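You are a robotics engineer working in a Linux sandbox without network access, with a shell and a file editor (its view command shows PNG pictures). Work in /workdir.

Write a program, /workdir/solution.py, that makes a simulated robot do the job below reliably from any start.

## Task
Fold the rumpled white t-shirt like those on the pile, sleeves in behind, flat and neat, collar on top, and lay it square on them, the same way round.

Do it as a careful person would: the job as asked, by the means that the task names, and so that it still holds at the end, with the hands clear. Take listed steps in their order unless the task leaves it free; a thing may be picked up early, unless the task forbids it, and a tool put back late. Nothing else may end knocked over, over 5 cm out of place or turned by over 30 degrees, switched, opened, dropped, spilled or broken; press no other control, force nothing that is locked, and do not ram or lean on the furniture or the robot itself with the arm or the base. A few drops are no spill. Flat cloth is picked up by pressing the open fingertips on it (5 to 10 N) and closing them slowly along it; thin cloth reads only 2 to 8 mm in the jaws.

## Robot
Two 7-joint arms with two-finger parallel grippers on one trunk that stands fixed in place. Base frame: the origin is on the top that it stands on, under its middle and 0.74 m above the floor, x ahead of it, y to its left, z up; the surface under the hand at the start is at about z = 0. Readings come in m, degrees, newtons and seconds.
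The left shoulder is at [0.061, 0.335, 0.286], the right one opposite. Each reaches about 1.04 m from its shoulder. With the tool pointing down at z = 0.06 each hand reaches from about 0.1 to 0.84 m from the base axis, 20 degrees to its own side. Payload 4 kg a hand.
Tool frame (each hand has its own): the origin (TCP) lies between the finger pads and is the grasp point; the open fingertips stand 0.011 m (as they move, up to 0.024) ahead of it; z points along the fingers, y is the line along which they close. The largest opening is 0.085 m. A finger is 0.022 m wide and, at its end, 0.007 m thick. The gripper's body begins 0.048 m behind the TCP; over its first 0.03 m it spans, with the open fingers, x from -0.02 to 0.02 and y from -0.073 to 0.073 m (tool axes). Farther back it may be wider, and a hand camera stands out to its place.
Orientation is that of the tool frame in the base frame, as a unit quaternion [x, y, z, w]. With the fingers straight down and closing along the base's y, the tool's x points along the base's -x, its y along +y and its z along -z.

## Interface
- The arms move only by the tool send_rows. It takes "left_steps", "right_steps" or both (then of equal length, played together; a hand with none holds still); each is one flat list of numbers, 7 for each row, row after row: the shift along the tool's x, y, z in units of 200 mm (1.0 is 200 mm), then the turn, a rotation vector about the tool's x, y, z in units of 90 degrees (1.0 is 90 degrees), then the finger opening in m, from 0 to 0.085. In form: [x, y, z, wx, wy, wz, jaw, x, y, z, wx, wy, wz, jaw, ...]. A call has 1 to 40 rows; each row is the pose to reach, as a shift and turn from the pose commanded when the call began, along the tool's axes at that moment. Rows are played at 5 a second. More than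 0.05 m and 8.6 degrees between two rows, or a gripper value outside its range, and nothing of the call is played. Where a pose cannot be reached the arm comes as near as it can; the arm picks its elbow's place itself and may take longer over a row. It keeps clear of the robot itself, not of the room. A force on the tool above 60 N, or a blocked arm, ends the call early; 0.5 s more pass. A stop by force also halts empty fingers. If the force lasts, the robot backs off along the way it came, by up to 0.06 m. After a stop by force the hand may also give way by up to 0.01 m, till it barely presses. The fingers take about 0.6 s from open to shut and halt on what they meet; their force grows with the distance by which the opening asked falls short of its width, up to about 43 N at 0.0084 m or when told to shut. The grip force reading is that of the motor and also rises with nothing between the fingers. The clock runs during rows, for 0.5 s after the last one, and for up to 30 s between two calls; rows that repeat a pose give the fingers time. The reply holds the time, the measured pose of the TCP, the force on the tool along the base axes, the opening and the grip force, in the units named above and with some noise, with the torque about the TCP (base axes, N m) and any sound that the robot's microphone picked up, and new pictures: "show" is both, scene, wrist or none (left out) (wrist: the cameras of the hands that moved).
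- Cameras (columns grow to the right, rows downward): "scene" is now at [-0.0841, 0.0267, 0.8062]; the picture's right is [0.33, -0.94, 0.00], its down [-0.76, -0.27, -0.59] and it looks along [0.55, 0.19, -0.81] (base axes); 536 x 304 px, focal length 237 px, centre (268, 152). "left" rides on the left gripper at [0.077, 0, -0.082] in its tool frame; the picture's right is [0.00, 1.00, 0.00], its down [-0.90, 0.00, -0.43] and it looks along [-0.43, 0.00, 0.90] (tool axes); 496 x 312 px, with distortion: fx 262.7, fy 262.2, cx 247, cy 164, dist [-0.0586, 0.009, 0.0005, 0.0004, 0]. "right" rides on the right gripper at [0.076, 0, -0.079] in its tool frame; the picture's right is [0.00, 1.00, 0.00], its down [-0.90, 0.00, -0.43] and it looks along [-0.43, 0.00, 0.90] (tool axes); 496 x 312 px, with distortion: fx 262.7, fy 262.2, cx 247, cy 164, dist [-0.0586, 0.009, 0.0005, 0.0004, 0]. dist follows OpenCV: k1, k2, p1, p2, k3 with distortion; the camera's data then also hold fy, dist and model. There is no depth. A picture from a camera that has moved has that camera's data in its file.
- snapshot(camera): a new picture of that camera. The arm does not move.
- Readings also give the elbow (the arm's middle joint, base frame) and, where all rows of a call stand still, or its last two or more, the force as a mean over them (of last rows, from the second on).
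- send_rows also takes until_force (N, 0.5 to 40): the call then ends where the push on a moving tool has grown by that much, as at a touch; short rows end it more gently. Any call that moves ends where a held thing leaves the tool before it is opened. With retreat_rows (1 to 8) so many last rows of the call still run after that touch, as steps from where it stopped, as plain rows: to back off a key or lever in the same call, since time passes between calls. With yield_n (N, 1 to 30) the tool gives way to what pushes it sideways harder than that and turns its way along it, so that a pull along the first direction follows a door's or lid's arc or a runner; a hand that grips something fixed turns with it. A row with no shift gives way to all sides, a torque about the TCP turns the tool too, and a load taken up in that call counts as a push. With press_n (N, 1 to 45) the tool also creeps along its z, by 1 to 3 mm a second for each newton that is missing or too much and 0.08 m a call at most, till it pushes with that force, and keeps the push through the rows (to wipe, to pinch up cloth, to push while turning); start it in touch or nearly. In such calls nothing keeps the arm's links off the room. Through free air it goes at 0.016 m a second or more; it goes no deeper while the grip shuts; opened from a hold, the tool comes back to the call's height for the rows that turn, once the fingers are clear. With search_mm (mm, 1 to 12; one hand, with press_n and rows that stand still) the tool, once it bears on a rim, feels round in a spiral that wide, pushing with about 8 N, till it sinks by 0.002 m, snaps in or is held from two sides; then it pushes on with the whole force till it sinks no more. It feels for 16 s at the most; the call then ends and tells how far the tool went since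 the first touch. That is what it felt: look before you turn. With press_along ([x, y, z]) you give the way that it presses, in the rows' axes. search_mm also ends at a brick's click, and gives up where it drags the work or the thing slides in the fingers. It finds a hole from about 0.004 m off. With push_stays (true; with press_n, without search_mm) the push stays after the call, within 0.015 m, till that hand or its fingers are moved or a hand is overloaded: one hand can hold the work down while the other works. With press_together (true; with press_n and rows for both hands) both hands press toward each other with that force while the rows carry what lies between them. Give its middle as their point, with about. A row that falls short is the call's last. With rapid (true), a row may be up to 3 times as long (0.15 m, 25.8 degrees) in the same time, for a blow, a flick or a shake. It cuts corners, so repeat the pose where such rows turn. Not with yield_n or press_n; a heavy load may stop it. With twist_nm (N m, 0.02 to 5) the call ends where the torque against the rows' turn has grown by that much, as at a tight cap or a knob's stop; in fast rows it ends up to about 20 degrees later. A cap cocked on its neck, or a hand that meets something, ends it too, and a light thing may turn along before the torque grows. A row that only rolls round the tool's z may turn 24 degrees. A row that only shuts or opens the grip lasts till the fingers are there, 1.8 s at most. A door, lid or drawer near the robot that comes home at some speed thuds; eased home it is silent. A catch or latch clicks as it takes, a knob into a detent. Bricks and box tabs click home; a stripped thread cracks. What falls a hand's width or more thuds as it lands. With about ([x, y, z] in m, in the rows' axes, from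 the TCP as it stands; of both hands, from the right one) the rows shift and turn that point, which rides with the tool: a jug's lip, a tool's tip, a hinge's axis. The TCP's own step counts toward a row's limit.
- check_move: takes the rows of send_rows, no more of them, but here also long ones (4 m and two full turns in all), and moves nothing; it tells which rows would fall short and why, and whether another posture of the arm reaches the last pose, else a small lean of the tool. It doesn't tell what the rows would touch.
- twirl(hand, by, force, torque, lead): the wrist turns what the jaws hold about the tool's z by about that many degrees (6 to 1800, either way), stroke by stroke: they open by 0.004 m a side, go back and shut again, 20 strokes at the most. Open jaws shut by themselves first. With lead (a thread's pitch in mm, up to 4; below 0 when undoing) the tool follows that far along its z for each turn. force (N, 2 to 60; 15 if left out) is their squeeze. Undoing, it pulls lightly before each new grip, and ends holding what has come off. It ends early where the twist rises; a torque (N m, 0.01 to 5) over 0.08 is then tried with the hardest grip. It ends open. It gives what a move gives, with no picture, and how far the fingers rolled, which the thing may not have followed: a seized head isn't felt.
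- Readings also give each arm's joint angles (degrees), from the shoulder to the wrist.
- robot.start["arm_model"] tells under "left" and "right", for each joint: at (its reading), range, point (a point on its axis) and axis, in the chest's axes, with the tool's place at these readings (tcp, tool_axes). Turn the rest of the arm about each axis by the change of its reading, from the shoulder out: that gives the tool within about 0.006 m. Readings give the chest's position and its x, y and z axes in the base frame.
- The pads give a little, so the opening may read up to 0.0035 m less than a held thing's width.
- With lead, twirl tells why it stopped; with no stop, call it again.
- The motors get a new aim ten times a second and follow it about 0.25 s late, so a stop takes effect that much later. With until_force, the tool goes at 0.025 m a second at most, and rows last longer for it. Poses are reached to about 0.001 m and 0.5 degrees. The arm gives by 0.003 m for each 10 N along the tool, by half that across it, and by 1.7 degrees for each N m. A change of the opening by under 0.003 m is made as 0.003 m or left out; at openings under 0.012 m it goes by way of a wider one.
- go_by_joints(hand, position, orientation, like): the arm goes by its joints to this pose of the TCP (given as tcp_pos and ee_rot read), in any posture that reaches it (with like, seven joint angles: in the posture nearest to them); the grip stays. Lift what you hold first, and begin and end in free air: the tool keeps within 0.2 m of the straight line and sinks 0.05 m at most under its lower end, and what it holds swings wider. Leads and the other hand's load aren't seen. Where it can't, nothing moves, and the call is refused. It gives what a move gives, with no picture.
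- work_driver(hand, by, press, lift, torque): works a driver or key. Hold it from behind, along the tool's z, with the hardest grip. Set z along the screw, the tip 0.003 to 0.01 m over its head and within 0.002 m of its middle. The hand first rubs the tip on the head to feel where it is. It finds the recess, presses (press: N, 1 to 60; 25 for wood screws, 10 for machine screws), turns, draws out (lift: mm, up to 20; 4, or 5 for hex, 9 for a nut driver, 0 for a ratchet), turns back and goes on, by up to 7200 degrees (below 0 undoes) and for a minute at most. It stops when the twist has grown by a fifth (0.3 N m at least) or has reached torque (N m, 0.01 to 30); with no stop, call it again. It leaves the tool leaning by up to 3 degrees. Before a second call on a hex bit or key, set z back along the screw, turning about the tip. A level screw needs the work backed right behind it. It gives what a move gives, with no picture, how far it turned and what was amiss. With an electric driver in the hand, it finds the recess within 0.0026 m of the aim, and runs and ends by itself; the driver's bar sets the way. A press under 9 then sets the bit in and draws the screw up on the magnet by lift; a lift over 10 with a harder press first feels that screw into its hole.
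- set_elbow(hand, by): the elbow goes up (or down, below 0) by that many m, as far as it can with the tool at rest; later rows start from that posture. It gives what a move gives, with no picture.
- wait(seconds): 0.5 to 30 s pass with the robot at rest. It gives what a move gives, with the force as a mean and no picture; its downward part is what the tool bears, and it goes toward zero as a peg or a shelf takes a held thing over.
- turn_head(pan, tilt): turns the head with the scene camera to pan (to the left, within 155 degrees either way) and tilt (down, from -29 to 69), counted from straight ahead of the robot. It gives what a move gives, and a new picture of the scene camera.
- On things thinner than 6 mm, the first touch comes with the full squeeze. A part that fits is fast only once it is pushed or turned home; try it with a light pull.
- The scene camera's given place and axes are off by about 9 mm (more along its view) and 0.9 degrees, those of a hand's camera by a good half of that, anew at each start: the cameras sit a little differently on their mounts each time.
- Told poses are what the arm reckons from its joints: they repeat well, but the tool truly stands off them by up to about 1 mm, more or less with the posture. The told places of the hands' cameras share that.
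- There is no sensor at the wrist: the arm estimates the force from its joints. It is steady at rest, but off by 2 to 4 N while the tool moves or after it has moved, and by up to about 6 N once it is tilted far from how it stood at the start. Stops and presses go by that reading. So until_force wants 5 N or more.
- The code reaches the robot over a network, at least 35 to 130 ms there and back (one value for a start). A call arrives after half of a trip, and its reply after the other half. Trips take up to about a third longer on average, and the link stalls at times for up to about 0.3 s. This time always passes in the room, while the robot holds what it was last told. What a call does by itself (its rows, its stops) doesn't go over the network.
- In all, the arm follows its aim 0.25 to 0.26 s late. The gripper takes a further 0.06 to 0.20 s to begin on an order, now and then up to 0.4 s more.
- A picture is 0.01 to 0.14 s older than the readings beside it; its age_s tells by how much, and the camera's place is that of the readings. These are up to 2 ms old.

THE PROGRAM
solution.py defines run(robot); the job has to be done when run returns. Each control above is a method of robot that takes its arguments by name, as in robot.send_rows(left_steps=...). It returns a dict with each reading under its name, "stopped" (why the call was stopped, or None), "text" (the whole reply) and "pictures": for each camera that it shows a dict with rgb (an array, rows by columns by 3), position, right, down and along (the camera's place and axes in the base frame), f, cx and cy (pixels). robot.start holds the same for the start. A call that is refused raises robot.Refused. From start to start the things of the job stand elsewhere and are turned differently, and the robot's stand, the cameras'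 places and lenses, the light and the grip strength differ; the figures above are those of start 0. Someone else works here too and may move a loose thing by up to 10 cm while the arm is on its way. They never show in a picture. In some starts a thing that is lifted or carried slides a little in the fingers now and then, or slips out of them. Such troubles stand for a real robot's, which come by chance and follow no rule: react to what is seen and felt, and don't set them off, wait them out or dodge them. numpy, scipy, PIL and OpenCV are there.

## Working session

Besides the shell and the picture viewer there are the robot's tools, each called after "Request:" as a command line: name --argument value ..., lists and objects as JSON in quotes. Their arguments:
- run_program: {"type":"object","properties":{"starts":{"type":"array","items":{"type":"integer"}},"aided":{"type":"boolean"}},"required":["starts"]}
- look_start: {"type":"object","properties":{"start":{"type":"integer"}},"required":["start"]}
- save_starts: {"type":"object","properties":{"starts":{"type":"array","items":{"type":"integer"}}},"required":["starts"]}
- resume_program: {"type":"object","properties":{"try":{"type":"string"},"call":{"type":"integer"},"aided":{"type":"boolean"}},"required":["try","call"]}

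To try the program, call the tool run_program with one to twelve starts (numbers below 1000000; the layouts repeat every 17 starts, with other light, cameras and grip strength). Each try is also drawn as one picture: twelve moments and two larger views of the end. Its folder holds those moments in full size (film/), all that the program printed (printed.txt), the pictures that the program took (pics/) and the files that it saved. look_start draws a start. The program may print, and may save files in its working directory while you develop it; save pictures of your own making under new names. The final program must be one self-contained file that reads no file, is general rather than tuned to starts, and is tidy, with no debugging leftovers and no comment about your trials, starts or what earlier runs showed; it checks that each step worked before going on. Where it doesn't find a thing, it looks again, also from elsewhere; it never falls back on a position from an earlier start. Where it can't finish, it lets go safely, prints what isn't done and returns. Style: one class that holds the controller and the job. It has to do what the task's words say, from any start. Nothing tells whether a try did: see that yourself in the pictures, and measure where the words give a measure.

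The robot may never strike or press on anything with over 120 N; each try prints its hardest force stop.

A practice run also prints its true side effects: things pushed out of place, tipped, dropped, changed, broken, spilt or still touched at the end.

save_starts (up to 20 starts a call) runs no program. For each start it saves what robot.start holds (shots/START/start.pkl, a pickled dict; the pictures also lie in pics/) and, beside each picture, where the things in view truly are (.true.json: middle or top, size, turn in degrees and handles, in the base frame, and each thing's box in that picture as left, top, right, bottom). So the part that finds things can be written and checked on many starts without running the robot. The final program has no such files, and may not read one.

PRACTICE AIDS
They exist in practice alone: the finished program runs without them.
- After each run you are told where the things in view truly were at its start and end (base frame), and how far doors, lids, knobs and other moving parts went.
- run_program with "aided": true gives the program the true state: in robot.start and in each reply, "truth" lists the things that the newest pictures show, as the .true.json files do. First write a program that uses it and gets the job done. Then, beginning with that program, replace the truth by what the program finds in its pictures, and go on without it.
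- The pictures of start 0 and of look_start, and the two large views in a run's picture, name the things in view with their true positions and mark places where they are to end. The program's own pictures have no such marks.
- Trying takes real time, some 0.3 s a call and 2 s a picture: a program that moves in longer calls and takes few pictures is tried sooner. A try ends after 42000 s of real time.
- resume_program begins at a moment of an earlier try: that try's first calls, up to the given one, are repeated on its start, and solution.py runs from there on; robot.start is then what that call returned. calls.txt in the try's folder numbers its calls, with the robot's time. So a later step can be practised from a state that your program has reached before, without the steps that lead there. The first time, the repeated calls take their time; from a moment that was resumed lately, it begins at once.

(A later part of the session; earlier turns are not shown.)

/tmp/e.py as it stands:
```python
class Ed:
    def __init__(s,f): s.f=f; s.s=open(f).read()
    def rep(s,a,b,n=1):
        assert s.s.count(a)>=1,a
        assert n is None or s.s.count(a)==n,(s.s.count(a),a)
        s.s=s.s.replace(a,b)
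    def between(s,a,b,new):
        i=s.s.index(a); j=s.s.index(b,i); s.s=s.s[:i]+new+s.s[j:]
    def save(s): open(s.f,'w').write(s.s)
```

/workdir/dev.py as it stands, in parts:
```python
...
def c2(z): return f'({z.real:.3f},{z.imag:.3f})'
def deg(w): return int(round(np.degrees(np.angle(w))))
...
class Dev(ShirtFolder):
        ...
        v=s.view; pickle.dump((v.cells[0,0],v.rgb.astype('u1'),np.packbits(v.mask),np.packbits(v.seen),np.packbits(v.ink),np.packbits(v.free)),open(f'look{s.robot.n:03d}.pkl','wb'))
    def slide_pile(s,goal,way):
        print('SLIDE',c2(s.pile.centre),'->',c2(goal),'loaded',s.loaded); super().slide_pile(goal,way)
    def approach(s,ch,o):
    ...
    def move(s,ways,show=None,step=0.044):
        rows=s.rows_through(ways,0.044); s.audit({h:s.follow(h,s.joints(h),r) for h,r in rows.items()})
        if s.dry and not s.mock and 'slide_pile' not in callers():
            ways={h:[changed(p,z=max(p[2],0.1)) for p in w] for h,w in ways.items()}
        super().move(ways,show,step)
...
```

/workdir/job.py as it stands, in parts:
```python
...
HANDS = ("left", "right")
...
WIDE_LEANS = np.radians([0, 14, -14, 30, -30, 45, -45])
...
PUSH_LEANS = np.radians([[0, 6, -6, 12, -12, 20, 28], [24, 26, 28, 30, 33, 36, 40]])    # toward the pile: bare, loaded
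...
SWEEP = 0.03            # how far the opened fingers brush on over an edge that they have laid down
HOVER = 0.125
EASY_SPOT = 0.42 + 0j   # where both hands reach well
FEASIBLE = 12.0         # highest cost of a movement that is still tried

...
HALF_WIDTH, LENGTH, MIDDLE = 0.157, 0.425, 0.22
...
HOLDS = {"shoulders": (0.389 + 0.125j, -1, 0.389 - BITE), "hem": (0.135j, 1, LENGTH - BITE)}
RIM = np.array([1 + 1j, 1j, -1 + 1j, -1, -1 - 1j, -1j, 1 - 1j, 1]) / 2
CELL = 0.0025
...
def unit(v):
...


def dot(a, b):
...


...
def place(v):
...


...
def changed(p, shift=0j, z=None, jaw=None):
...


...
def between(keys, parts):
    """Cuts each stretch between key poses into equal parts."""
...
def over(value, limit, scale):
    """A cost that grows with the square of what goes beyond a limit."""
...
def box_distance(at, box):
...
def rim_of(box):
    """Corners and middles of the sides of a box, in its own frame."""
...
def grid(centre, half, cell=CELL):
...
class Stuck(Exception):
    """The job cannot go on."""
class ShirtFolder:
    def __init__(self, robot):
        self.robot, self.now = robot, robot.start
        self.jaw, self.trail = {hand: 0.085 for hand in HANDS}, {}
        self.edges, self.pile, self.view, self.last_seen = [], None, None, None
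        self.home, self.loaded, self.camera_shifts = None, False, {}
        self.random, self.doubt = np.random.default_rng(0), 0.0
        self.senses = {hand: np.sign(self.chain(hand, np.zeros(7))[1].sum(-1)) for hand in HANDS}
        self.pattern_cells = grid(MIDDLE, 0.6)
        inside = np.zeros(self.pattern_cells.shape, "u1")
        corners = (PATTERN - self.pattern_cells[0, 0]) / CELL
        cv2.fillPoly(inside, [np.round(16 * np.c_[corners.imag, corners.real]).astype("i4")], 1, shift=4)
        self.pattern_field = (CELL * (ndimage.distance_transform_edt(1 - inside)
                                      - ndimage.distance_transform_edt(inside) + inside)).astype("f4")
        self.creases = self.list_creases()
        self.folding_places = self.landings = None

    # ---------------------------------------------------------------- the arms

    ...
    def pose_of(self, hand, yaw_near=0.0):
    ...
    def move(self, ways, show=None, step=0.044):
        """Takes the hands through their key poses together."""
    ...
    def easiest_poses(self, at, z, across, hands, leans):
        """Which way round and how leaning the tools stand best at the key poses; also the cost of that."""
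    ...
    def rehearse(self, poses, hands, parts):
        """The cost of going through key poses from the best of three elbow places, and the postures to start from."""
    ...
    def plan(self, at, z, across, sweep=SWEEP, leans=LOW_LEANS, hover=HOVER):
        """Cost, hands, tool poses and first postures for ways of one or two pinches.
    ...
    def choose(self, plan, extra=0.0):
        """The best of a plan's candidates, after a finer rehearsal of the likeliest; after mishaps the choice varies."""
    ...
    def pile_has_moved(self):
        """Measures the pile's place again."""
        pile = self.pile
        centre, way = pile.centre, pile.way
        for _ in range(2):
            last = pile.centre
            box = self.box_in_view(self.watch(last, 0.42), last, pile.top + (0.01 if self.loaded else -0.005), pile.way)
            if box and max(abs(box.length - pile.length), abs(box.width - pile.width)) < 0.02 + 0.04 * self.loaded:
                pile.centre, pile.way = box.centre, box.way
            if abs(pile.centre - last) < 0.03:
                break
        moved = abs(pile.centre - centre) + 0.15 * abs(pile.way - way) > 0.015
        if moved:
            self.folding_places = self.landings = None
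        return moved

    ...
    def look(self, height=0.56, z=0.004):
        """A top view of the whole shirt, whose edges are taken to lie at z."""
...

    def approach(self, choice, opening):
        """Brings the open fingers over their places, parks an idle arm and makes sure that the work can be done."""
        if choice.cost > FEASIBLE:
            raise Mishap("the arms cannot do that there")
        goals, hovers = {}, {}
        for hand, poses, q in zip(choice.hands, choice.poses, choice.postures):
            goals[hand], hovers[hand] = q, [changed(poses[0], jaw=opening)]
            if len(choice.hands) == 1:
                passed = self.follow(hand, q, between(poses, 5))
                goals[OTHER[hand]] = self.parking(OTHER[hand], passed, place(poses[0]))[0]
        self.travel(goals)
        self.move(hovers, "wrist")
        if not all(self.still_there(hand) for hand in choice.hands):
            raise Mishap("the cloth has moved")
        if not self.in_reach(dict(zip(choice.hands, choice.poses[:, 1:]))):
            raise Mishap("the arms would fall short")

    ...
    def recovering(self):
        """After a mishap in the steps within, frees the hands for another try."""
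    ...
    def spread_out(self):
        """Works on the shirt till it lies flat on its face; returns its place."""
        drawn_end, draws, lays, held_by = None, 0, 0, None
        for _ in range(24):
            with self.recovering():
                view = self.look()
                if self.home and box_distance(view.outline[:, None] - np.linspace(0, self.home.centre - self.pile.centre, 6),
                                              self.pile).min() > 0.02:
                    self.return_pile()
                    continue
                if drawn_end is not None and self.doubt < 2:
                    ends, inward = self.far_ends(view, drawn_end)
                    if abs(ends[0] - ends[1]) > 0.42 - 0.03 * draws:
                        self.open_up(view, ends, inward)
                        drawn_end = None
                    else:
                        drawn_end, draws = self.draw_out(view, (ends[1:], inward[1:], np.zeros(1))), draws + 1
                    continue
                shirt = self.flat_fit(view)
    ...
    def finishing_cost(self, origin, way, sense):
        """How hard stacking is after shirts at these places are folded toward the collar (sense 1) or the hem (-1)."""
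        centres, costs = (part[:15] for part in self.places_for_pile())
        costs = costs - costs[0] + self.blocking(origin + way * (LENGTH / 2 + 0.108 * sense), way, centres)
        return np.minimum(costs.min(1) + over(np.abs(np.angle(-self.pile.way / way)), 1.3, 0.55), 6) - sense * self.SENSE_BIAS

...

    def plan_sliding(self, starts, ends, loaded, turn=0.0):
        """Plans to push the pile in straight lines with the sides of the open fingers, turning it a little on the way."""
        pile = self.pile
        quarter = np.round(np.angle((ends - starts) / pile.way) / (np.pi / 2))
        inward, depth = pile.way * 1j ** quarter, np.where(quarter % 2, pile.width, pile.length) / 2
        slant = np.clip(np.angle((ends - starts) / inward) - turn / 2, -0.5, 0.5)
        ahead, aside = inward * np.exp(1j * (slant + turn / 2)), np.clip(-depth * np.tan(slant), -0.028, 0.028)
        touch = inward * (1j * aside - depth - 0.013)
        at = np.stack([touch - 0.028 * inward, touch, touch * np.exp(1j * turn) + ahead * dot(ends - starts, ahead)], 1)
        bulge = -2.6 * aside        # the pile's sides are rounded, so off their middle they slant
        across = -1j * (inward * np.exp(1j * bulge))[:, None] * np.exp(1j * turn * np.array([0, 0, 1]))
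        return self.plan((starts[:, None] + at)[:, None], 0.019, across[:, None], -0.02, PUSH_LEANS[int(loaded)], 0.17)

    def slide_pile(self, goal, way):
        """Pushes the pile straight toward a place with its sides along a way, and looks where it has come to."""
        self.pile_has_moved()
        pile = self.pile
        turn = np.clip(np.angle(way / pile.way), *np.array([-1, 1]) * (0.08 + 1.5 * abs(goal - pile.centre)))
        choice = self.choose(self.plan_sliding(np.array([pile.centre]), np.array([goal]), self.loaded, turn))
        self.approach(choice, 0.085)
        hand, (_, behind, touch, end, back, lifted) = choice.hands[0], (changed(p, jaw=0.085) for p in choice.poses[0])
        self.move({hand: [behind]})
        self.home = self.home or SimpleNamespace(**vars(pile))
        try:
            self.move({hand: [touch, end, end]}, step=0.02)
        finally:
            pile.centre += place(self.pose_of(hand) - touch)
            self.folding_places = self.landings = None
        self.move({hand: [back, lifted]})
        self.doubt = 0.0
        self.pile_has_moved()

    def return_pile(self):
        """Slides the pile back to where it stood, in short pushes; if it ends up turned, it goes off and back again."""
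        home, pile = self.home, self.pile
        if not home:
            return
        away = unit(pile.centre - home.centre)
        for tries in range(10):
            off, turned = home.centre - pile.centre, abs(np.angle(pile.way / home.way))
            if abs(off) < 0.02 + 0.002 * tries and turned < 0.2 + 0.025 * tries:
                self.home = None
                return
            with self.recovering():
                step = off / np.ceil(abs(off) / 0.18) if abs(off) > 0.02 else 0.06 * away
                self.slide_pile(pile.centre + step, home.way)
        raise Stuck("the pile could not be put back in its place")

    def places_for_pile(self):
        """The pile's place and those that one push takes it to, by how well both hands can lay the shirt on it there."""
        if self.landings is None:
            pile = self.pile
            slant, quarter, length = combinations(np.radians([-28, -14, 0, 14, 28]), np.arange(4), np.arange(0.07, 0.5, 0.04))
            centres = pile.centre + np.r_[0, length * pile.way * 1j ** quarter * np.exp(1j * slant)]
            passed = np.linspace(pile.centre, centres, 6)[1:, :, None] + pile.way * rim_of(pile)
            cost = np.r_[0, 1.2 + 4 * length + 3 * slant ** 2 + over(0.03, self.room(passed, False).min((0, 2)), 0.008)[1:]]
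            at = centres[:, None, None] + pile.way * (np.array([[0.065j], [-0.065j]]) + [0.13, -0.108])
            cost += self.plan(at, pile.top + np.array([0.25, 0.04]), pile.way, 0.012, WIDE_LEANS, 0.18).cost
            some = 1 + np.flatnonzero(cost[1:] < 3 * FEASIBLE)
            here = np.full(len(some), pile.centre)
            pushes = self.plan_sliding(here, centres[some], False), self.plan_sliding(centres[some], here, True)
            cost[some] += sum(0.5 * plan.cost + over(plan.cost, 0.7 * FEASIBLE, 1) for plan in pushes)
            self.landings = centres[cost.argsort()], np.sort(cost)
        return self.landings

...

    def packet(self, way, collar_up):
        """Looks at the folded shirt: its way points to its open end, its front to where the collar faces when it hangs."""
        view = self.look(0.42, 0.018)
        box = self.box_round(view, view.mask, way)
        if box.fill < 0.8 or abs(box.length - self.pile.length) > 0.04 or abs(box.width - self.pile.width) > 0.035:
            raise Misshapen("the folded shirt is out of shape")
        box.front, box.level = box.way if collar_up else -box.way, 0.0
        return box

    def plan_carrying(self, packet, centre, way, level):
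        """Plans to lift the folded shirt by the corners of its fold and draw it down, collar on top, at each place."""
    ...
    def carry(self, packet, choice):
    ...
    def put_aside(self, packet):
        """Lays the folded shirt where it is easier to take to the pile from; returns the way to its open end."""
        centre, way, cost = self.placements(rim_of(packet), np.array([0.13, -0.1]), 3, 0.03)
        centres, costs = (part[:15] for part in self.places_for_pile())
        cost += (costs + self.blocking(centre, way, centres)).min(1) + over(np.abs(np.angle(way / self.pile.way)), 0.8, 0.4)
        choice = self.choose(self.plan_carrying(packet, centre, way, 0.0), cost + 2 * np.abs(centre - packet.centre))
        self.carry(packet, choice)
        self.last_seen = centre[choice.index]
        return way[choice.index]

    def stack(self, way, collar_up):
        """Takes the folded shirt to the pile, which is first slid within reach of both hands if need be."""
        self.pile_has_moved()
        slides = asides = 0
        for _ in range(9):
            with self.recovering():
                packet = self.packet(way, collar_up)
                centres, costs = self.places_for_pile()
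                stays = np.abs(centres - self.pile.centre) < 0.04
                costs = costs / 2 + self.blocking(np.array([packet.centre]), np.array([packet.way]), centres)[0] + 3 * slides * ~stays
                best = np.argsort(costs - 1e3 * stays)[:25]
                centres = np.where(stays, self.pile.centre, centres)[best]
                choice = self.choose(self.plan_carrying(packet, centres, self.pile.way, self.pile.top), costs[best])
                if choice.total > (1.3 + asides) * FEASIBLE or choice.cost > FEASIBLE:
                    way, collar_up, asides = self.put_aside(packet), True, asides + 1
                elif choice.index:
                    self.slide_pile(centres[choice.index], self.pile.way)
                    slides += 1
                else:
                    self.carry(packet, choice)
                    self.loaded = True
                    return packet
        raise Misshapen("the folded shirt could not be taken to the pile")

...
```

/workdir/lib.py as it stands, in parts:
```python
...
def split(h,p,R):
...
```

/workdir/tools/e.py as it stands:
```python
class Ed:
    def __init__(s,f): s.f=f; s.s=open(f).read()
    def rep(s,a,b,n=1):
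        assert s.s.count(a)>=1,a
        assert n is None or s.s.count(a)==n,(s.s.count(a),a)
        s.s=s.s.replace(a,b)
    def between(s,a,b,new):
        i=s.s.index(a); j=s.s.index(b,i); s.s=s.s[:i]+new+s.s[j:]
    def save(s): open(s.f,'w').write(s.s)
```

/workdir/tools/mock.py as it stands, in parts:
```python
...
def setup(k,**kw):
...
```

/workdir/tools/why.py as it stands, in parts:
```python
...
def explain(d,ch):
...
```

```bash
cd /workdir; cat > /tmp/ed.py <<'E'
import sys; sys.path.insert(0,'tools')
from e import Ed
e=Ed('job.py')
e.rep('''    def slide_pile(self, goal, way):
        """Pushes the pile straight''','''    def push_pile(self, goal, way):
        """Pushes the pile straight''')
e.between('    def return_pile(','    def places_for_pile(','''    def slide_pile(self, goal, way, tolerance):
        """Slides the pile to a place in short pushes; if it ends up turned, it goes off and back again."""
        pile = self.pile
        away = unit(pile.centre - goal)
        for tries in range(10):
            off = goal - pile.centre
            if max(abs(off), 0.1 * abs(np.angle(pile.way / way))) < tolerance + 0.002 * tries:
                return True
            with self.recovering():
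                self.push_pile(pile.centre + (off / np.ceil(abs(off) / PUSH) if abs(off) > tolerance else 0.06 * away), way)
        return False

    def return_pile(self):
        if self.home and not self.slide_pile(self.home.centre, self.home.way, 0.02):
            raise Stuck("the pile could not be put back in its place")
        self.home = None

''')
e.between('            here = np.full(len(some), pile.centre)','            self.landings = centres[cost','''            here, there = np.full(len(some), pile.centre), centres[some]
            step = (there - here) / np.ceil(np.abs(there - here) / PUSH)
            for pushes in ((here, here + step, False), (there - step, there, False), (there, there - step, True), (here + step, here, True)):
                pushing = self.plan_sliding(*pushes).cost
                cost[some] += 0.3 * pushing + over(pushing, 0.6 * FEASIBLE, 1)
''')
e.rep('"""The pile\'s place and those that one push takes it to,','"""The pile\'s place and those that it can be slid to,')
e.rep('self.slide_pile(centres[choice.index], self.pile.way)','self.slide_pile(centres[choice.index], self.pile.way, 0.03)')
e.rep('HOVER = 0.125\n','HOVER = 0.125\nPUSH = 0.2              # the longest push on the pile between two looks at it\n')
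e.save()
e=Ed('dev.py')
e.rep('def slide_pile(s,goal,way)','def push_pile(s,goal,way)'); e.rep('super().slide_pile(goal,way)','super().push_pile(goal,way)'); e.rep("'slide_pile' not in","'push_pile' not in")
e.save()
E
python3 /tmp/ed.py; cat > tools/landings.py <<'E'
import sys; sys.path[:0]=['/workdir','/workdir/tools']
from why import *
for k in map(int,sys.argv[1].split(',')):
  r,d=setup(k)
  pile=d.pile; print('layout',k,c2(pile.centre),deg(pile.way))
  C,K=d.places_for_pile()
  for c,k in list(zip(C,K))[:int(sys.argv[2])]:
    at = np.array([c])[:, None, None] + pile.way * (np.array([[0.065j], [-0.065j]]) + [0.13, -0.108])
    a=d.plan(at, pile.top + np.array([0.25, 0.04]), pile.way, 0.012, WIDE_LEANS, 0.18).cost
    h=np.array([pile.centre]); g=np.array([c]); st=(g-h)/np.maximum(1,np.ceil(abs(g-h)/PUSH))
    print('  ',c2(c),c2((c-pile.centre)/pile.way),round(k,1),a.round(1),[d.plan_sliding(*p).cost[0].round(1).item() for p in ((h,h+st,False),(g-st,g,False),(g,g-st,True),(h+st,h,True))])
E
python3 tools/landings.py 7,0,1,6,13,15,12,8 4
```

```text
layout 7 (0.466,0.739) -44
   (0.549,0.482) (0.238,-0.127) 14.5 [9.] [0.0, 0.0, 7.0, 1.6]
   (0.195,0.458) (0.000,-0.390) 81.6 [78.8] [0.1, 0.1, 1000.0, 1000.0]
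   (0.347,0.326) (0.202,-0.380) 85.4 [11.9] [0.1, 0.0, 1.8, 15.2]
   (0.223,0.487) (0.000,-0.350) 89.5 [86.9] [0.1, 0.0, 1000.0, 1000.0]
layout 0 (0.504,0.668) -43
   (0.579,0.451) (0.203,-0.108) 7.5 [2.2] [0.0, 0.0, 6.4, 1.6]
   (0.403,0.291) (0.183,-0.344) 13.1 [1.] [0.0, 0.0, 1.6, 9.5]
   (0.444,0.446) (0.108,-0.203) 19.6 [14.1] [0.0, 0.0, 3.1, 5.6]
   (0.566,0.488) (0.168,-0.089) 29.7 [25.8] [0.0, 0.0, 2.0, 2.0]
layout 1 (0.323,0.424) -39
   (0.382,0.286) (0.132,-0.070) 6.3 [1.] [3.1, 3.1, 1.6, 1.6]
   (0.256,0.080) (0.164,-0.309) 6.7 [1.8] [0.2, 0.9, 1.7, 2.4]
   (0.413,0.212) (0.203,-0.108) 6.9 [0.9] [3.1, 3.6, 2.2, 1.6]
   (0.461,0.240) (0.223,-0.056) 7.1 [0.9] [5.1, 1.2, 5.2, 1.6]
layout 6 (0.456,0.645) -45
   (0.512,0.463) (0.168,-0.089) 7.2 [3.6] [0.0, 0.0, 1.6, 1.6]
   (0.523,0.425) (0.203,-0.108) 11.9 [2.4] [0.0, 0.0, 9.1, 1.6]
   (0.554,0.482) (0.184,-0.046) 25.4 [21.3] [0.0, 0.0, 3.2, 3.2]
   (0.124,0.313) (0.000,-0.470) 38.9 [32.4] [0.0, 2.5, 42.4, 1000.0]
layout 13 (0.493,0.684) -44
   (0.564,0.465) (0.203,-0.108) 7.1 [3.3] [0.0, 0.0, 1.8, 1.6]
   (0.576,0.427) (0.238,-0.127) 7.3 [2.1] [0.0, 0.0, 5.7, 1.6]
   (0.374,0.271) (0.202,-0.380) 19.6 [1.2] [0.0, 0.0, 1.6, 10.5]
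   (0.363,0.232) (0.221,-0.415) 28.0 [2.1] [0.0, 0.0, 1.6, 11.5]
layout 15 (0.447,0.679) -38
   (0.541,0.469) (0.203,-0.108) 5.9 [2.1] [0.0, 0.0, 1.7, 1.6]
   (0.557,0.432) (0.238,-0.127) 7.4 [2.3] [0.0, 0.0, 5.3, 1.6]
   (0.524,0.505) (0.168,-0.089) 7.5 [3.8] [0.0, 0.0, 1.6, 1.6]
   (0.379,0.295) (0.183,-0.344) 30.2 [1.] [0.0, 0.0, 1.6, 11.9]
layout 12 (0.647,-0.345) -126
   (0.647,-0.345) (-0.000,-0.000) 2.4 [2.4] [0.0, 0.0, 1.6, 1.6]
   (0.606,-0.402) (0.070,-0.000) 3.4 [0.9] [0.0, 0.0, 1.6, 1.6]
   (0.582,-0.434) (0.110,0.000) 3.5 [0.9] [0.0, 0.0, 1.6, 1.6]
   (0.621,-0.410) (0.068,0.017) 3.6 [0.9] [0.0, 0.0, 1.6, 1.6]
layout 8 (0.580,-0.279) -139
   (0.580,-0.279) (-0.000,-0.000) 0.9 [0.9] [0.0, 0.0, 1.6, 1.6]
   (0.534,-0.226) (0.000,-0.070) 3.4 [0.9] [0.0, 0.0, 1.6, 1.6]
   (0.527,-0.325) (0.070,-0.000) 3.4 [0.9] [0.0, 0.0, 1.7, 1.7]
   (0.508,-0.196) (-0.000,-0.110) 3.5 [0.9] [0.0, 0.0, 1.6, 1.6]
```

```bash
cd /workdir; cat > /tmp/ed.py <<'E'
import sys; sys.path.insert(0,'tools')
from e import Ed
e=Ed('job.py')
e.between('    def plan_sliding(','    def packet(','''    def map_pushes(self):
        """Places for the pile, its own first, with the costs of laying the shirt on it there and of pushes between them."""
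        if self.pushes is None:
            pile = self.home or self.pile
            spots = np.array(sorted(pile.centre + pile.way * grid(0, 0.52, 0.04).ravel(), key=lambda s: abs(s - pile.centre)))
            room = self.room(spots[:, None] + pile.way * rim_of(pile), False).min(1)
            spots = spots[(room >= min(room[0], 0.035)) & (spots.real >= min(spots[0].real, 0.2))]
            shifts, graphs = spots - spots[:, None], np.full((2, len(spots), len(spots)), np.inf)
            for loaded, quarter, hand in product((0, 1), range(4), HANDS):
                inward = pile.way * 1j ** quarter
                behind = spots - inward * ((pile.width if quarter % 2 else pile.length) / 2 + 0.03)
                ways = np.broadcast_arrays(behind[:, None, None], [0.17, 0.019], -1j * inward)
                cost = self.easiest_poses(*ways, (hand,), PUSH_LEANS[loaded])[0]
                cost = np.maximum(cost, cost[:, None])
                cost += over(cost, 0.5 * FEASIBLE, 0.7) + self.push_cost(shifts / inward)
                graphs[loaded] = np.minimum(graphs[loaded], cost)
            at = spots[:, None, None] + pile.way * (np.array([[0.065j], [-0.065j]]) + [0.13, -0.108])
            laying = self.plan(at, pile.top + np.array([0.25, 0.04]), pile.way, 0.012, WIDE_LEANS, 0.18).cost
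            self.pushes = spots, laying, graphs
        return self.pushes

    @staticmethod
    def push_cost(shift):
        """What speaks against a push by so much along and across the pushed side's normal."""
        slant = np.abs(np.angle(shift))
        return 2 + 5 * np.abs(shift) + 6 * slant ** 2 + over(slant, 0.47, 0.06) + over(np.abs(shift), PUSH, 0.005)

    def blocking(self, cloth, spots):
        """The cost of cloth with these points being in the pile's way, for each of the pile's places."""
        gaps = box_distance(cloth[..., None] - (spots - self.pile.centre), self.pile).min(-2, initial=1)
        return over(0.045, gaps, 0.006) * (np.abs(spots - self.pile.centre) > 0.03)

    def places_for_pile(self, cloth=NOTHING):
        """Where to have the pile when the shirt is laid on it, with the cost of that and of sliding it there and home."""
        spots, laying, (bare, loaded) = self.map_pushes()
        there = dijkstra(bare + self.blocking(cloth, spots), indices=np.abs(spots - self.pile.centre).argmin())
        cost = laying + 0.25 * (there + dijkstra(loaded.T, indices=0))
        return spots[cost.argsort()], np.sort(cost)

    def push_pile(self, goals, costs, way, cloth):
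        """Pushes the pile toward the best of the goals with the sides of the open fingers, turning it toward a way."""
        pile = self.pile
        shifts = goals - pile.centre
        quarter = np.round(np.angle(shifts / pile.way) / (np.pi / 2))
        inward, depth = pile.way * 1j ** quarter, np.where(quarter % 2, pile.width, pile.length) / 2
        turn = np.clip(np.angle(way / pile.way), -0.08 - 1.5 * np.abs(shifts), 0.08 + 1.5 * np.abs(shifts))
        slant = np.clip(np.angle(shifts / inward) - turn / 2, -0.5, 0.5)
        ahead, aside = inward * np.exp(1j * (slant + turn / 2)), np.clip(-depth * np.tan(slant), -0.028, 0.028)
        touch = inward * (1j * aside - depth - 0.013)
        at = pile.centre + np.c_[touch - 0.028 * inward, touch, touch * np.exp(1j * turn) + ahead * dot(shifts, ahead)]
        bulge = -2.6 * aside        # the pile's sides are rounded, so off their middle they slant
        across = -1j * inward[:, None] * np.exp(1j * np.c_[bulge, bulge, bulge + turn])
        plan = self.plan(at[:, None], 0.019, across[:, None], -0.02, PUSH_LEANS[int(self.loaded)], 0.17)
        choice = self.choose(plan, costs + self.push_cost(shifts / inward)
                             + over(0.06, np.abs(at[:, :1] - cloth).min(1, initial=1), 0.005))
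        self.approach(choice, 0.085)
        hand, (_, behind, touch, end, back, lifted) = choice.hands[0], (changed(p, jaw=0.085) for p in choice.poses[0])
        self.move({hand: [behind]})
        self.home = self.home or SimpleNamespace(**vars(pile))
        try:
            self.move({hand: [touch, end, end]}, step=0.02)
        finally:
            pile.centre += place(self.pose_of(hand) - touch)
            self.folding_places = None
        self.move({hand: [back, lifted]})
        self.doubt = 0.0

    def slide_pile(self, goal, way, tolerance, cloth=NOTHING):
        """Slides the pile round the cloth to a place, looking at it after each push; returns whether it got there."""
        for tries in range(14):
            with self.recovering():
                self.pile_has_moved()
                pile, (spots, _, graphs) = self.pile, self.map_pushes()
                if max(abs(goal - pile.centre), 0.1 * abs(np.angle(pile.way / way))) < tolerance + 0.0015 * tries:
                    return True
                blocked = self.blocking(cloth, spots)
                onward = blocked + dijkstra((graphs[int(self.loaded)] + blocked).T, indices=np.abs(spots - goal).argmin())
                near = (np.abs(spots - pile.centre) > 0.018) & (np.abs(spots - pile.centre) < PUSH + 0.03)
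                if onward[near].min(initial=np.inf) > 150:
                    return False
                self.push_pile(spots[near], onward[near], way, cloth)
        return False

    def return_pile(self, cloth=NOTHING):
        """Slides the pile back to where it stood; returns whether it is there."""
        if self.home and self.slide_pile(self.home.centre, self.home.way, 0.018, cloth):
            self.home = self.pushes = None
        return not self.home

''')
e.rep('RIM = np.array(','NOTHING = np.zeros(0, complex)\nRIM = np.array(')
e.rep('self.folding_places = self.landings = None\n\n    # ---','self.folding_places = self.pushes = None\n\n    # ---')
e.rep('''        if moved:
            self.folding_places = self.landings = None
''','''        if moved:
            self.folding_places, self.pushes = None, self.pushes if self.home else None
''')
e.between('                if self.home and box_distance(view.outline','                if drawn_end is not None','''                if self.home and drawn_end is None:
                    self.return_pile(view.cells[view.mask][::40])
                    view = self.look()
''')
e.rep('''        centres, costs = (part[:15] for part in self.places_for_pile())
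        costs = costs - costs[0] + self.blocking(origin + way * (LENGTH / 2 + 0.108 * sense), way, centres)
''','''        centres, costs = (part[:40] for part in self.places_for_pile())
        rims = origin[:, None] + way[:, None] * (LENGTH / 2 + 0.108 * sense + rim_of(self.pile))
        costs = costs - costs[0] + self.blocking(rims, centres)
''')
e.rep('''        centres, costs = (part[:15] for part in self.places_for_pile())
        cost += (costs + self.blocking(centre, way, centres)).min(1) + over(np.abs(np.angle(way / self.pile.way)), 0.8, 0.4)
''','''        centres, costs = (part[:40] for part in self.places_for_pile())
        cost += (costs + self.blocking(centre[:, None] + way[:, None] * rim_of(packet), centres)).min(1)
        cost += over(np.abs(np.angle(way / self.pile.way)), 0.8, 0.4)
''')
e.between('                centres, costs = self.places_for_pile()\n                stays','                    self.carry(packet, choice)\n                    self.loaded','''                cloth = self.view.cells[self.view.mask][::20]
                centres, costs = self.places_for_pile(cloth)
                stays = np.abs(centres - self.pile.centre) == np.abs(centres - self.pile.centre).min()
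                best = np.argsort(costs - 1e3 * stays)[:40]
                centres, costs = np.where(stays, self.pile.centre, centres)[best], (costs + 3 * slides * ~stays)[best]
                choice = self.choose(self.plan_carrying(packet, centres, self.pile.way, self.pile.top), 0.7 * costs)
                if choice.total > (1.3 + asides) * FEASIBLE or choice.cost > FEASIBLE:
                    way, collar_up, asides = self.put_aside(packet), True, asides + 1
                elif choice.index:
                    self.slide_pile(centres[choice.index], self.pile.way, 0.025, cloth)
                    slides += 1
                else:
''')
e.rep('''                    self.return_pile()
                    return
                except Misshapen''','''                    if not self.return_pile():
                        raise Stuck("the pile could not be put back in its place")
                    return
                except Misshapen''')
e.rep('''            self.return_pile()
            raise Stuck("the shirt could not be folded neatly")''','''            self.return_pile(NOTHING if self.loaded else self.look().outline)
            raise Stuck("the shirt could not be folded neatly")''')
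e.save()
e=Ed('dev.py')
e.between('    def push_pile(','    def approach(','''    def slide_pile(s,goal,*a):
        print('SLIDE',c2(s.pile.centre),'->',c2(goal),'loaded',s.loaded); r=super().slide_pile(goal,*a); print('SLID',r,c2(s.pile.centre),deg(s.pile.way)); return r
''')
e.save()
E
python3 /tmp/ed.py; cat > tools/landings.py <<'E'
import sys; sys.path[:0]=['/workdir','/workdir/tools']
from why import *
for k in map(int,sys.argv[1].split(',')):
  r,d=setup(k); t=time.time()
  pile=d.pile; C,K=d.places_for_pile(); S,L,G=d.map_pushes(); print('layout',k,c2(pile.centre),deg(pile.way),len(S),round(time.time()-t,1))
  for c,k in list(zip(C,K))[:int(sys.argv[2])]:
    i=np.abs(S-c).argmin(); o=[]
    for g,a,b in ((G[0],0,i),(G[1],i,0)):
        D,P=dijkstra(g.T,indices=b,return_predecessors=True); n=a; s=f'{D[a]:.0f}:'
        while n!=b and P[n]>=0: s+=' %.2f,%.2f'%(((S[P[n]]-S[n])/pile.way).real,((S[P[n]]-S[n])/pile.way).imag); n=P[n]
        o.append(s)
    print('  ',c2(c),round(k,1),L[i].round(1),o)
E
python3 tools/landings.py 7,0,1,3,6,13,15,9,12,8 2
```

```text
layout 7 (0.466,0.739) -44 162 0.8
   (0.500,0.428) 6.9 2.2 ['7: 0.04,-0.20 0.20,-0.00', '12: -0.08,0.16 -0.16,0.04']
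   (0.501,0.372) 6.9 0.9 ['9: 0.16,-0.04 -0.00,-0.20 0.12,0.00', '15: -0.08,0.16 -0.04,0.00 -0.16,0.08']
layout 0 (0.504,0.668) -43 174 0.7
   (0.514,0.385) 5.7 0.9 ['6: -0.00,-0.20 0.20,-0.00', '13: -0.08,0.16 -0.12,0.04']
   (0.487,0.356) 6.2 0.9 ['7: -0.00,-0.20 0.20,-0.04', '14: -0.04,0.16 -0.16,0.08']
layout 1 (0.323,0.424) -39 107 0.5
   (0.447,0.323) 3.4 0.9 ['6: 0.16,0.00', '4: -0.16,-0.00']
   (0.478,0.298) 3.5 0.9 ['6: 0.20,0.00', '4: -0.20,-0.00']
layout 3 (0.247,0.229) 1 144 0.9
   (0.370,0.071) 4.0 0.4 ['6: 0.04,-0.16 0.08,0.00', '8: -0.04,0.16 -0.08,-0.00']
   (0.410,0.072) 4.0 0.2 ['6: 0.04,-0.16 0.12,0.00', '9: -0.08,0.16 -0.08,-0.00']
layout 6 (0.456,0.645) -45 151 0.6
   (0.484,0.334) 5.2 0.9 ['7: 0.04,-0.20 0.20,0.00', '10: -0.08,0.16 -0.16,0.04']
   (0.513,0.362) 5.3 0.9 ['6: 0.04,-0.16 0.20,-0.00', '11: -0.08,0.16 -0.16,-0.00']
layout 13 (0.493,0.684) -44 180 0.7
   (0.498,0.401) 5.4 1.1 ['6: -0.00,-0.20 0.20,-0.00', '11: -0.04,0.12 -0.16,0.08']
   (0.499,0.345) 5.7 0.9 ['8: 0.04,-0.20 0.20,-0.04', '11: -0.08,0.16 -0.16,0.08']
layout 15 (0.447,0.679) -38 165 0.7
   (0.481,0.398) 5.1 0.9 ['6: 0.00,-0.20 0.20,0.00', '11: -0.04,0.12 -0.16,0.08']
   (0.506,0.430) 5.1 0.9 ['6: 0.00,-0.16 0.20,0.00', '11: -0.04,0.08 -0.16,0.08']
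layout 9 (0.589,0.556) -39 163 0.7
   (0.519,0.406) 2.9 0.9 ['3: 0.04,-0.16', '5: -0.04,0.16']
   (0.488,0.432) 3.1 1.2 ['3: 0.00,-0.16', '5: -0.00,0.16']
layout 12 (0.647,-0.345) -126 128 0.8
   (0.647,-0.345) 2.4 2.4 ['0:', '0:']
   (0.615,-0.321) 2.4 0.9 ['2: 0.00,-0.04', '4: -0.00,0.04']
layout 8 (0.580,-0.279) -139 95 0.5
   (0.580,-0.279) 0.9 0.9 ['0:', '0:']
   (0.554,-0.249) 2.4 0.9 ['2: 0.00,-0.04', '4: -0.00,0.04']
```

```bash
cd /workdir; cat > tools/mockall.sh <<'E'
#!/bin/bash
cd /workdir; export OMP_NUM_THREADS=1 OPENBLAS_NUM_THREADS=1
python3 -u tools/mock.py ${3:-7,4,1,2,3,5,6,0,8} "$1" "${2:-dict()}" > view/mockA.txt 2>&1 &
python3 -u tools/mock.py ${4:-10,16,11,12,13,14,15,9} "$1" "${2:-dict()}" > view/mockB.txt 2>&1; wait
cat view/mockA.txt view/mockB.txt | grep -v audit | sed "s/[(',]//g; s/)/,/g" | cut -c1-220 | uniq -c | sed 's/^ *1 //'
E
chmod +x tools/mockall.sh; tools/mockall.sh "[('D',1)]"
```

```text
Still running in the background as job /tmp/bash_jobs.1000/7d892bea969c (pid 2678).
```

```bash
cd /workdir; ps aux | grep mock.py | head; cat view/mockA.txt view/mockB.txt | grep -v audit | sed "s/[(',]//g; s/)/,/g" | cut -c1-220 | uniq -c | sed 's/^ *1 //'
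```

```text
agent     2809  0.0  0.0   4320  2644 ?        S    03:12   0:00 grep mock.py
costs [_out 0.5, n_up 2.7, down 7.1, ides 0.0, ides 1.8, half 5.5, arry 9.5, arry 7.4, arry 6.9, arry 6.9, arry 6.9, arry 6.9, arry 6.9, arry 6.9, arry 6.9, _out 0.5, n_up 2.7, down 7.1, ides 0.0, ides 1.8, half 5.5, arr
== 7 D 1 cpu 214 sim 1440 active 404 carries 45 max 10.0
      3    starting over: the folded shirt could not be taken to the pile
   not done: the shirt could not be folded neatly
costs [_out 2.1, n_up 6.0, down 7.6, down 2.7, ides 3.8, ides 2.0, half 2.7, arry 1.9,]
== 4 D 1 cpu 40 sim 284 active 75 carries 8 max 8.5
costs [_out 0.1, n_up 0.4, down 1.5, down 2.7, ides 1.2, ides 0.9, half 2.0, PUSH 0.0, PUSH 0.0, PUSH 6.8, PUSH 0.0, PUSH 6.8, PUSH 0.0, PUSH 6.8, PUSH 0.0, PUSH 6.8, PUSH 0.0, PUSH 6.8, PUSH 0.0, PUSH 6.8, PUSH 0.0, arr
== 1 D 1 cpu 579 sim 6288 active 238 carries 24 max 8.1
      3    starting over: the folded shirt could not be taken to the pile
   not done: the shirt could not be folded neatly
costs [_out 0.3, n_up 2.4, down 3.0, down 1.3, ides 0.1, ides 0.2, half 1.7, PUSH 0.0, PUSH 0.0, arry 2.0, PUSH 1.6, PUSH 1.6,]
== 2 D 1 cpu 56 sim 369 active 73 carries 8 max 4.9
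costs [_out 1.8, n_up 3.5, down 6.6, down 2.5, ides 3.8, ides 2.1, half 2.6, arry 1.9,]
== 10 D 1 cpu 51 sim 270 active 73 carries 8 max 6.2
costs [_out 0.4, n_up 4.7, down 3.7, down 7.0, ides 4.1, ides 2.3, half 2.8, arry 2.2,]
== 16 D 1 cpu 44 sim 297 active 76 carries 8 max 15.7
costs [_out 0.2, n_up 0.3, down 1.3, down 1.2, ides 0.1, ides 0.2, half 1.6, PUSH 0.0, arry 2.0, PUSH 1.6,]
== 11 D 1 cpu 53 sim 347 active 75 carries 8 max 6.5
costs [_out 0.3, n_up 0.1, down 2.7, down 4.8, ides 0.0, ides 1.3, half 9.3, PUSH 0.1, arry 9.6, PUSH 1.6,]
== 12 D 1 cpu 50 sim 330 active 74 carries 8 max 11.8
costs [_out 0.3, n_up 7.0, down 7.5, down 5.2, ides 0.3, ides 0.5, half 3.0, PUSH 0.0, PUSH 0.0, arry 2.0, PUSH 1.6, PUSH 1.6,]
== 13 D 1 cpu 52 sim 403 active 79 carries 8 max 8.7
costs [_out 0.3, n_up 7.8, down 9.4, down 6.1, ides 0.5, ides 0.3, half 1.5, PUSH 0.0, PUSH 0.0, arry 2.0, PUSH 1.6, PUSH 1.7,]
== 14 D 1 cpu 54 sim 445 active 77 carries 8 max 9.5
costs [_out 0.3, n_up 7.8, down 8.9, down 5.8, ides 0.3, ides 0.5, half 1.8, PUSH 0.0, PUSH 0.0, arry 1.7, PUSH 1.6, PUSH 1.6,]
== 15 D 1 cpu 53 sim 401 active 78 carries 8 max 11.1
costs [_out 0.2, n_up 0.4, down 1.1, down 1.3, ides 0.1, ides 0.2, half 1.6, PUSH 0.0, arry 2.2, PUSH 1.6,]
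== 9 D 1 cpu 54 sim 352 active 75 carries 8 max 10.9
```

```bash
cd /workdir; pkill -f mock.py; grep -E "HANDLE|PUSH|SLID|packet" view/mock1D1.txt | sed -n 7,15p | cut -c1-200;  grep -E "HANDLE|PUSH|SLID|packet" view/mock7D1.txt | sed -n 5,11p | cut -c1-200; python3 - <<'E'
import sys; sys.path[:0]=['/workdir','/workdir/tools']
from why import *
r,d=setup(7)
pile=d.pile; print(c2(pile.centre),deg(pile.way))
C,K=d.places_for_pile()
pk=SimpleNamespace(centre=0.3+0.06j,way=np.exp(1j*np.radians(38)),length=0.223,width=0.188,level=0); pk.front=pk.way
p=d.plan_carrying(pk,C[:18],pile.way,pile.top); print(p.cost.round(1))
explain(d,SimpleNamespace(**{k:v[p.cost.argmin()] for k,v in vars(p).items()}))
E
```

```text
HANDLE fold_in_half cost 2.0 total 3.4 {'left': ['(0.552,0.141)', 0, '(0.282,-0.129)', 0, 0], 'right': ['(0.456,0.236)', 21, '(0.187,-0.033)', 0, 21]}
packet 0.217x0.189 fill 1.02 (0.306,-0.010) -135
SLIDE (0.323,0.424) -> (0.447,0.323) loaded False
PUSH ['left'] cost 0.0 [('(0.444,0.326)', 0), ('(0.391,0.369)', 0)]
PUSH ['left'] cost 0.0 [('(0.378,0.555)', 0), ('(0.335,0.502)', 0)]
PUSH ['right'] cost 6.8 [('(0.181,0.312)', -12), ('(0.224,0.365)', 6)]
PUSH ['left'] cost 0.0 [('(0.378,0.555)', 0), ('(0.335,0.502)', 0)]
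PUSH ['right'] cost 6.8 [('(0.181,0.312)', -12), ('(0.224,0.365)', 6)]
PUSH ['left'] cost 0.0 [('(0.378,0.555)', 0), ('(0.335,0.502)', 0)]
HANDLE fold_sides cost 1.8 total 1.8 {'left': ['(0.315,0.361)', 10, '(0.370,0.307)', 0, 0], 'right': ['(0.073,0.229)', 21, '(0.212,0.072)', 0, 10]}
HANDLE fold_in_half cost 5.5 total 5.5 {'right': ['(0.360,0.322)', 10, '(0.129,0.091)', 0, 10], 'left': ['(0.457,0.225)', 21, '(0.226,-0.005)', 0, 10]}
packet 0.215x0.189 fill 0.98 (0.210,0.076) -135
HANDLE carry cost 9.5 total 18.0 {'left': ['(0.312,0.087)', 13, '(0.234,-0.031)', -14, 0], 'right': ['(0.221,0.178)', 0, '(0.167,0.084)', -14, 14]}
packet 0.223x0.188 fill 1.00 (0.285,0.075) 30
HANDLE carry cost 7.4 total 16.7 {'right': ['(0.181,0.089)', 13, '(0.179,0.051)', 7, 14], 'left': ['(0.245,-0.022)', 13, '(0.260,-0.054)', 7, 14]}
packet 0.223x0.188 fill 1.00 (0.300,0.060) 38
(0.466,0.739) -44
[60.7 60.1 59.6 59.1 58.6 62.1 60.6 44.1 59.6 60.  44.3 44.4 59.7 59.6
 60.1 59.  44.2 43.7]
right strain [0, 0, 0, 0, 1, 0, 0, 0, 3, 0, 0, 0, 0, 0, 0, 0, 0] at 16 q [39, 50, 12, 42, -11, 57, 2] wall 0.045 stand 0.424 pose [0.64 0.22 0.29 0.8  0.41 0.38] awk [0.  0.5 0.  0.1 0.2 0.4 0.9 0.9 0.2]
left strain [0, 0, 0, 0, 0, 0, 0, 0, 0, 10, 0, 1, 3, 5, 6, 5, 2] at 18 q [-104, 23, 83, 136, -2, -2, 106] wall 0.181 stand 0.170 pose [ 0.48  0.18  0.2  -2.34  0.75  0.08] awk [0.  0.5 0.4 0.4 0.8 0.8 0.9 2.  0.4]
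clash [14, 18, 27, 52, 10, 5, 4, 1, 0, 1, 1, 13, 27, 13, 3, 4, 9]
```

```bash
cd /workdir; python3 - <<'E'
import sys; sys.path[:0]=['/workdir','/workdir/tools']
from why import *
r,d=setup(7)
pile=d.pile
C,K=d.places_for_pile()
pk=SimpleNamespace(centre=0.3+0.06j,way=np.exp(1j*np.radians(38)),length=0.223,width=0.188,level=0); pk.front=pk.way
E=d.easiest_poses
def ep(at,z,ac,hands,leans):
    c,p=E(at,z,ac,hands,leans); print(hands,c.round(1)); c2_,q=d.rehearse(p,hands,4); print(c2_.round(1))
    if hands[0]=='left': explain(d,SimpleNamespace(hands=hands,poses=p[0],postures=q[0])); print(p[0].round(2))
    return c,p
d.easiest_poses=ep
p=d.plan_carrying(pk,C[:3],pile.way,pile.top); print(p.cost.round(1))
r,d=setup(1); S,L,G=d.map_pushes(); i=np.abs(S-(0.447+0.323j)).argmin(); print(G[0][0,i])
P=d.plan
def pl(*a):
    p=P(*a); explain(d,SimpleNamespace(**{k:v[0] for k,v in vars(p).items()})); print(p.cost); sys.exit()
d.plan=pl; d.push_pile(S[[i]],np.zeros(1),d.pile.way,NOTHING)
E
```

```text
('left', 'right') [26.8 26.7 26.7]
[60.7 60.1 59.6]
left strain [27, 32, 52, 29, 10, 1, 3, 7, 11, 12, 15, 15, 16, 16, 15, 11, 8] at 7 q [-79, -16, 28, 141, 47, 30, -202] wall 0.271 stand 0.110 pose [ 0.29  0.13  0.23  1.91  0.39 -0.28] awk [0.  0.5 0.2 0.  0.  0.  0.  0.  0. ]
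right strain [3, 0, 0, 0, 0, 0, 0, 0, 0, 0, 0, 0, 0, 0, 1, 0, 0] at 0 q [64, 16, -28, 117, 28, 52, -110] wall 0.047 stand 0.210 pose [ 0.27 -0.04  0.18  2.23 -0.15  0.19] awk [0.  0.5 0.  0.2 0.2 0.4 0.9 0.9 0.4]
clash [4, 2, 1, 0, 1, 1, 0, 0, 0, 0, 0, 0, 0, 0, 0, 0, 0]
[[[ 0.19  0.06  0.18  2.23 -0.    0.    0.  ]
  [ 0.19  0.06  0.02  2.23  0.15 -0.19  0.  ]
  [ 0.33  0.16  0.3   1.8   0.47 -0.31  0.  ]
  [ 0.48  0.28  0.3   1.3   0.    0.    0.  ]
  [ 0.64  0.39  0.29  0.8   0.    0.    0.  ]
  [ 0.51  0.51  0.11  0.8   0.    0.    0.  ]
  [ 0.47  0.55  0.08  0.8   0.    0.    0.  ]
  [ 0.46  0.55  0.09  0.8   0.    0.    0.  ]
  [ 0.46  0.55  0.18  0.8   0.17  0.18  0.  ]]

 [[ 0.27 -0.04  0.18  2.23 -0.15  0.19  0.  ]
  [ 0.27 -0.04  0.02  2.23 -0.15  0.19  0.  ]
  [ 0.36  0.03  0.3   1.8   0.    0.    0.  ]
  [ 0.45  0.15  0.3   1.3   0.35  0.43  0.  ]
  [ 0.55  0.29  0.29  0.8   0.34  0.44  0.  ]
  [ 0.42  0.42  0.11  0.8   0.36  0.38  0.  ]
  [ 0.38  0.45  0.08  0.8   0.36  0.38  0.  ]
  [ 0.37  0.46  0.09  0.8   0.36  0.38  0.  ]
  [ 0.37  0.46  0.18  0.8   0.55  0.56  0.  ]]]
('right', 'left') [54.3 52.8]
[178.1 463.6]
[60.7 60.1 59.6]
5.968460078265581
left strain [0, 2, 1, 1, 2, 10, 10, 0, 0, 0, 0] at 10 q [61, 36, -25, 147, -30, -6, -70] wall 0.578 stand 0.096 pose [ 0.29  0.45  0.02  2.46  0.15 -0.12] awk [0.  2.2 2.2 0.1 0.1 0. ]
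[10.22374027]
```

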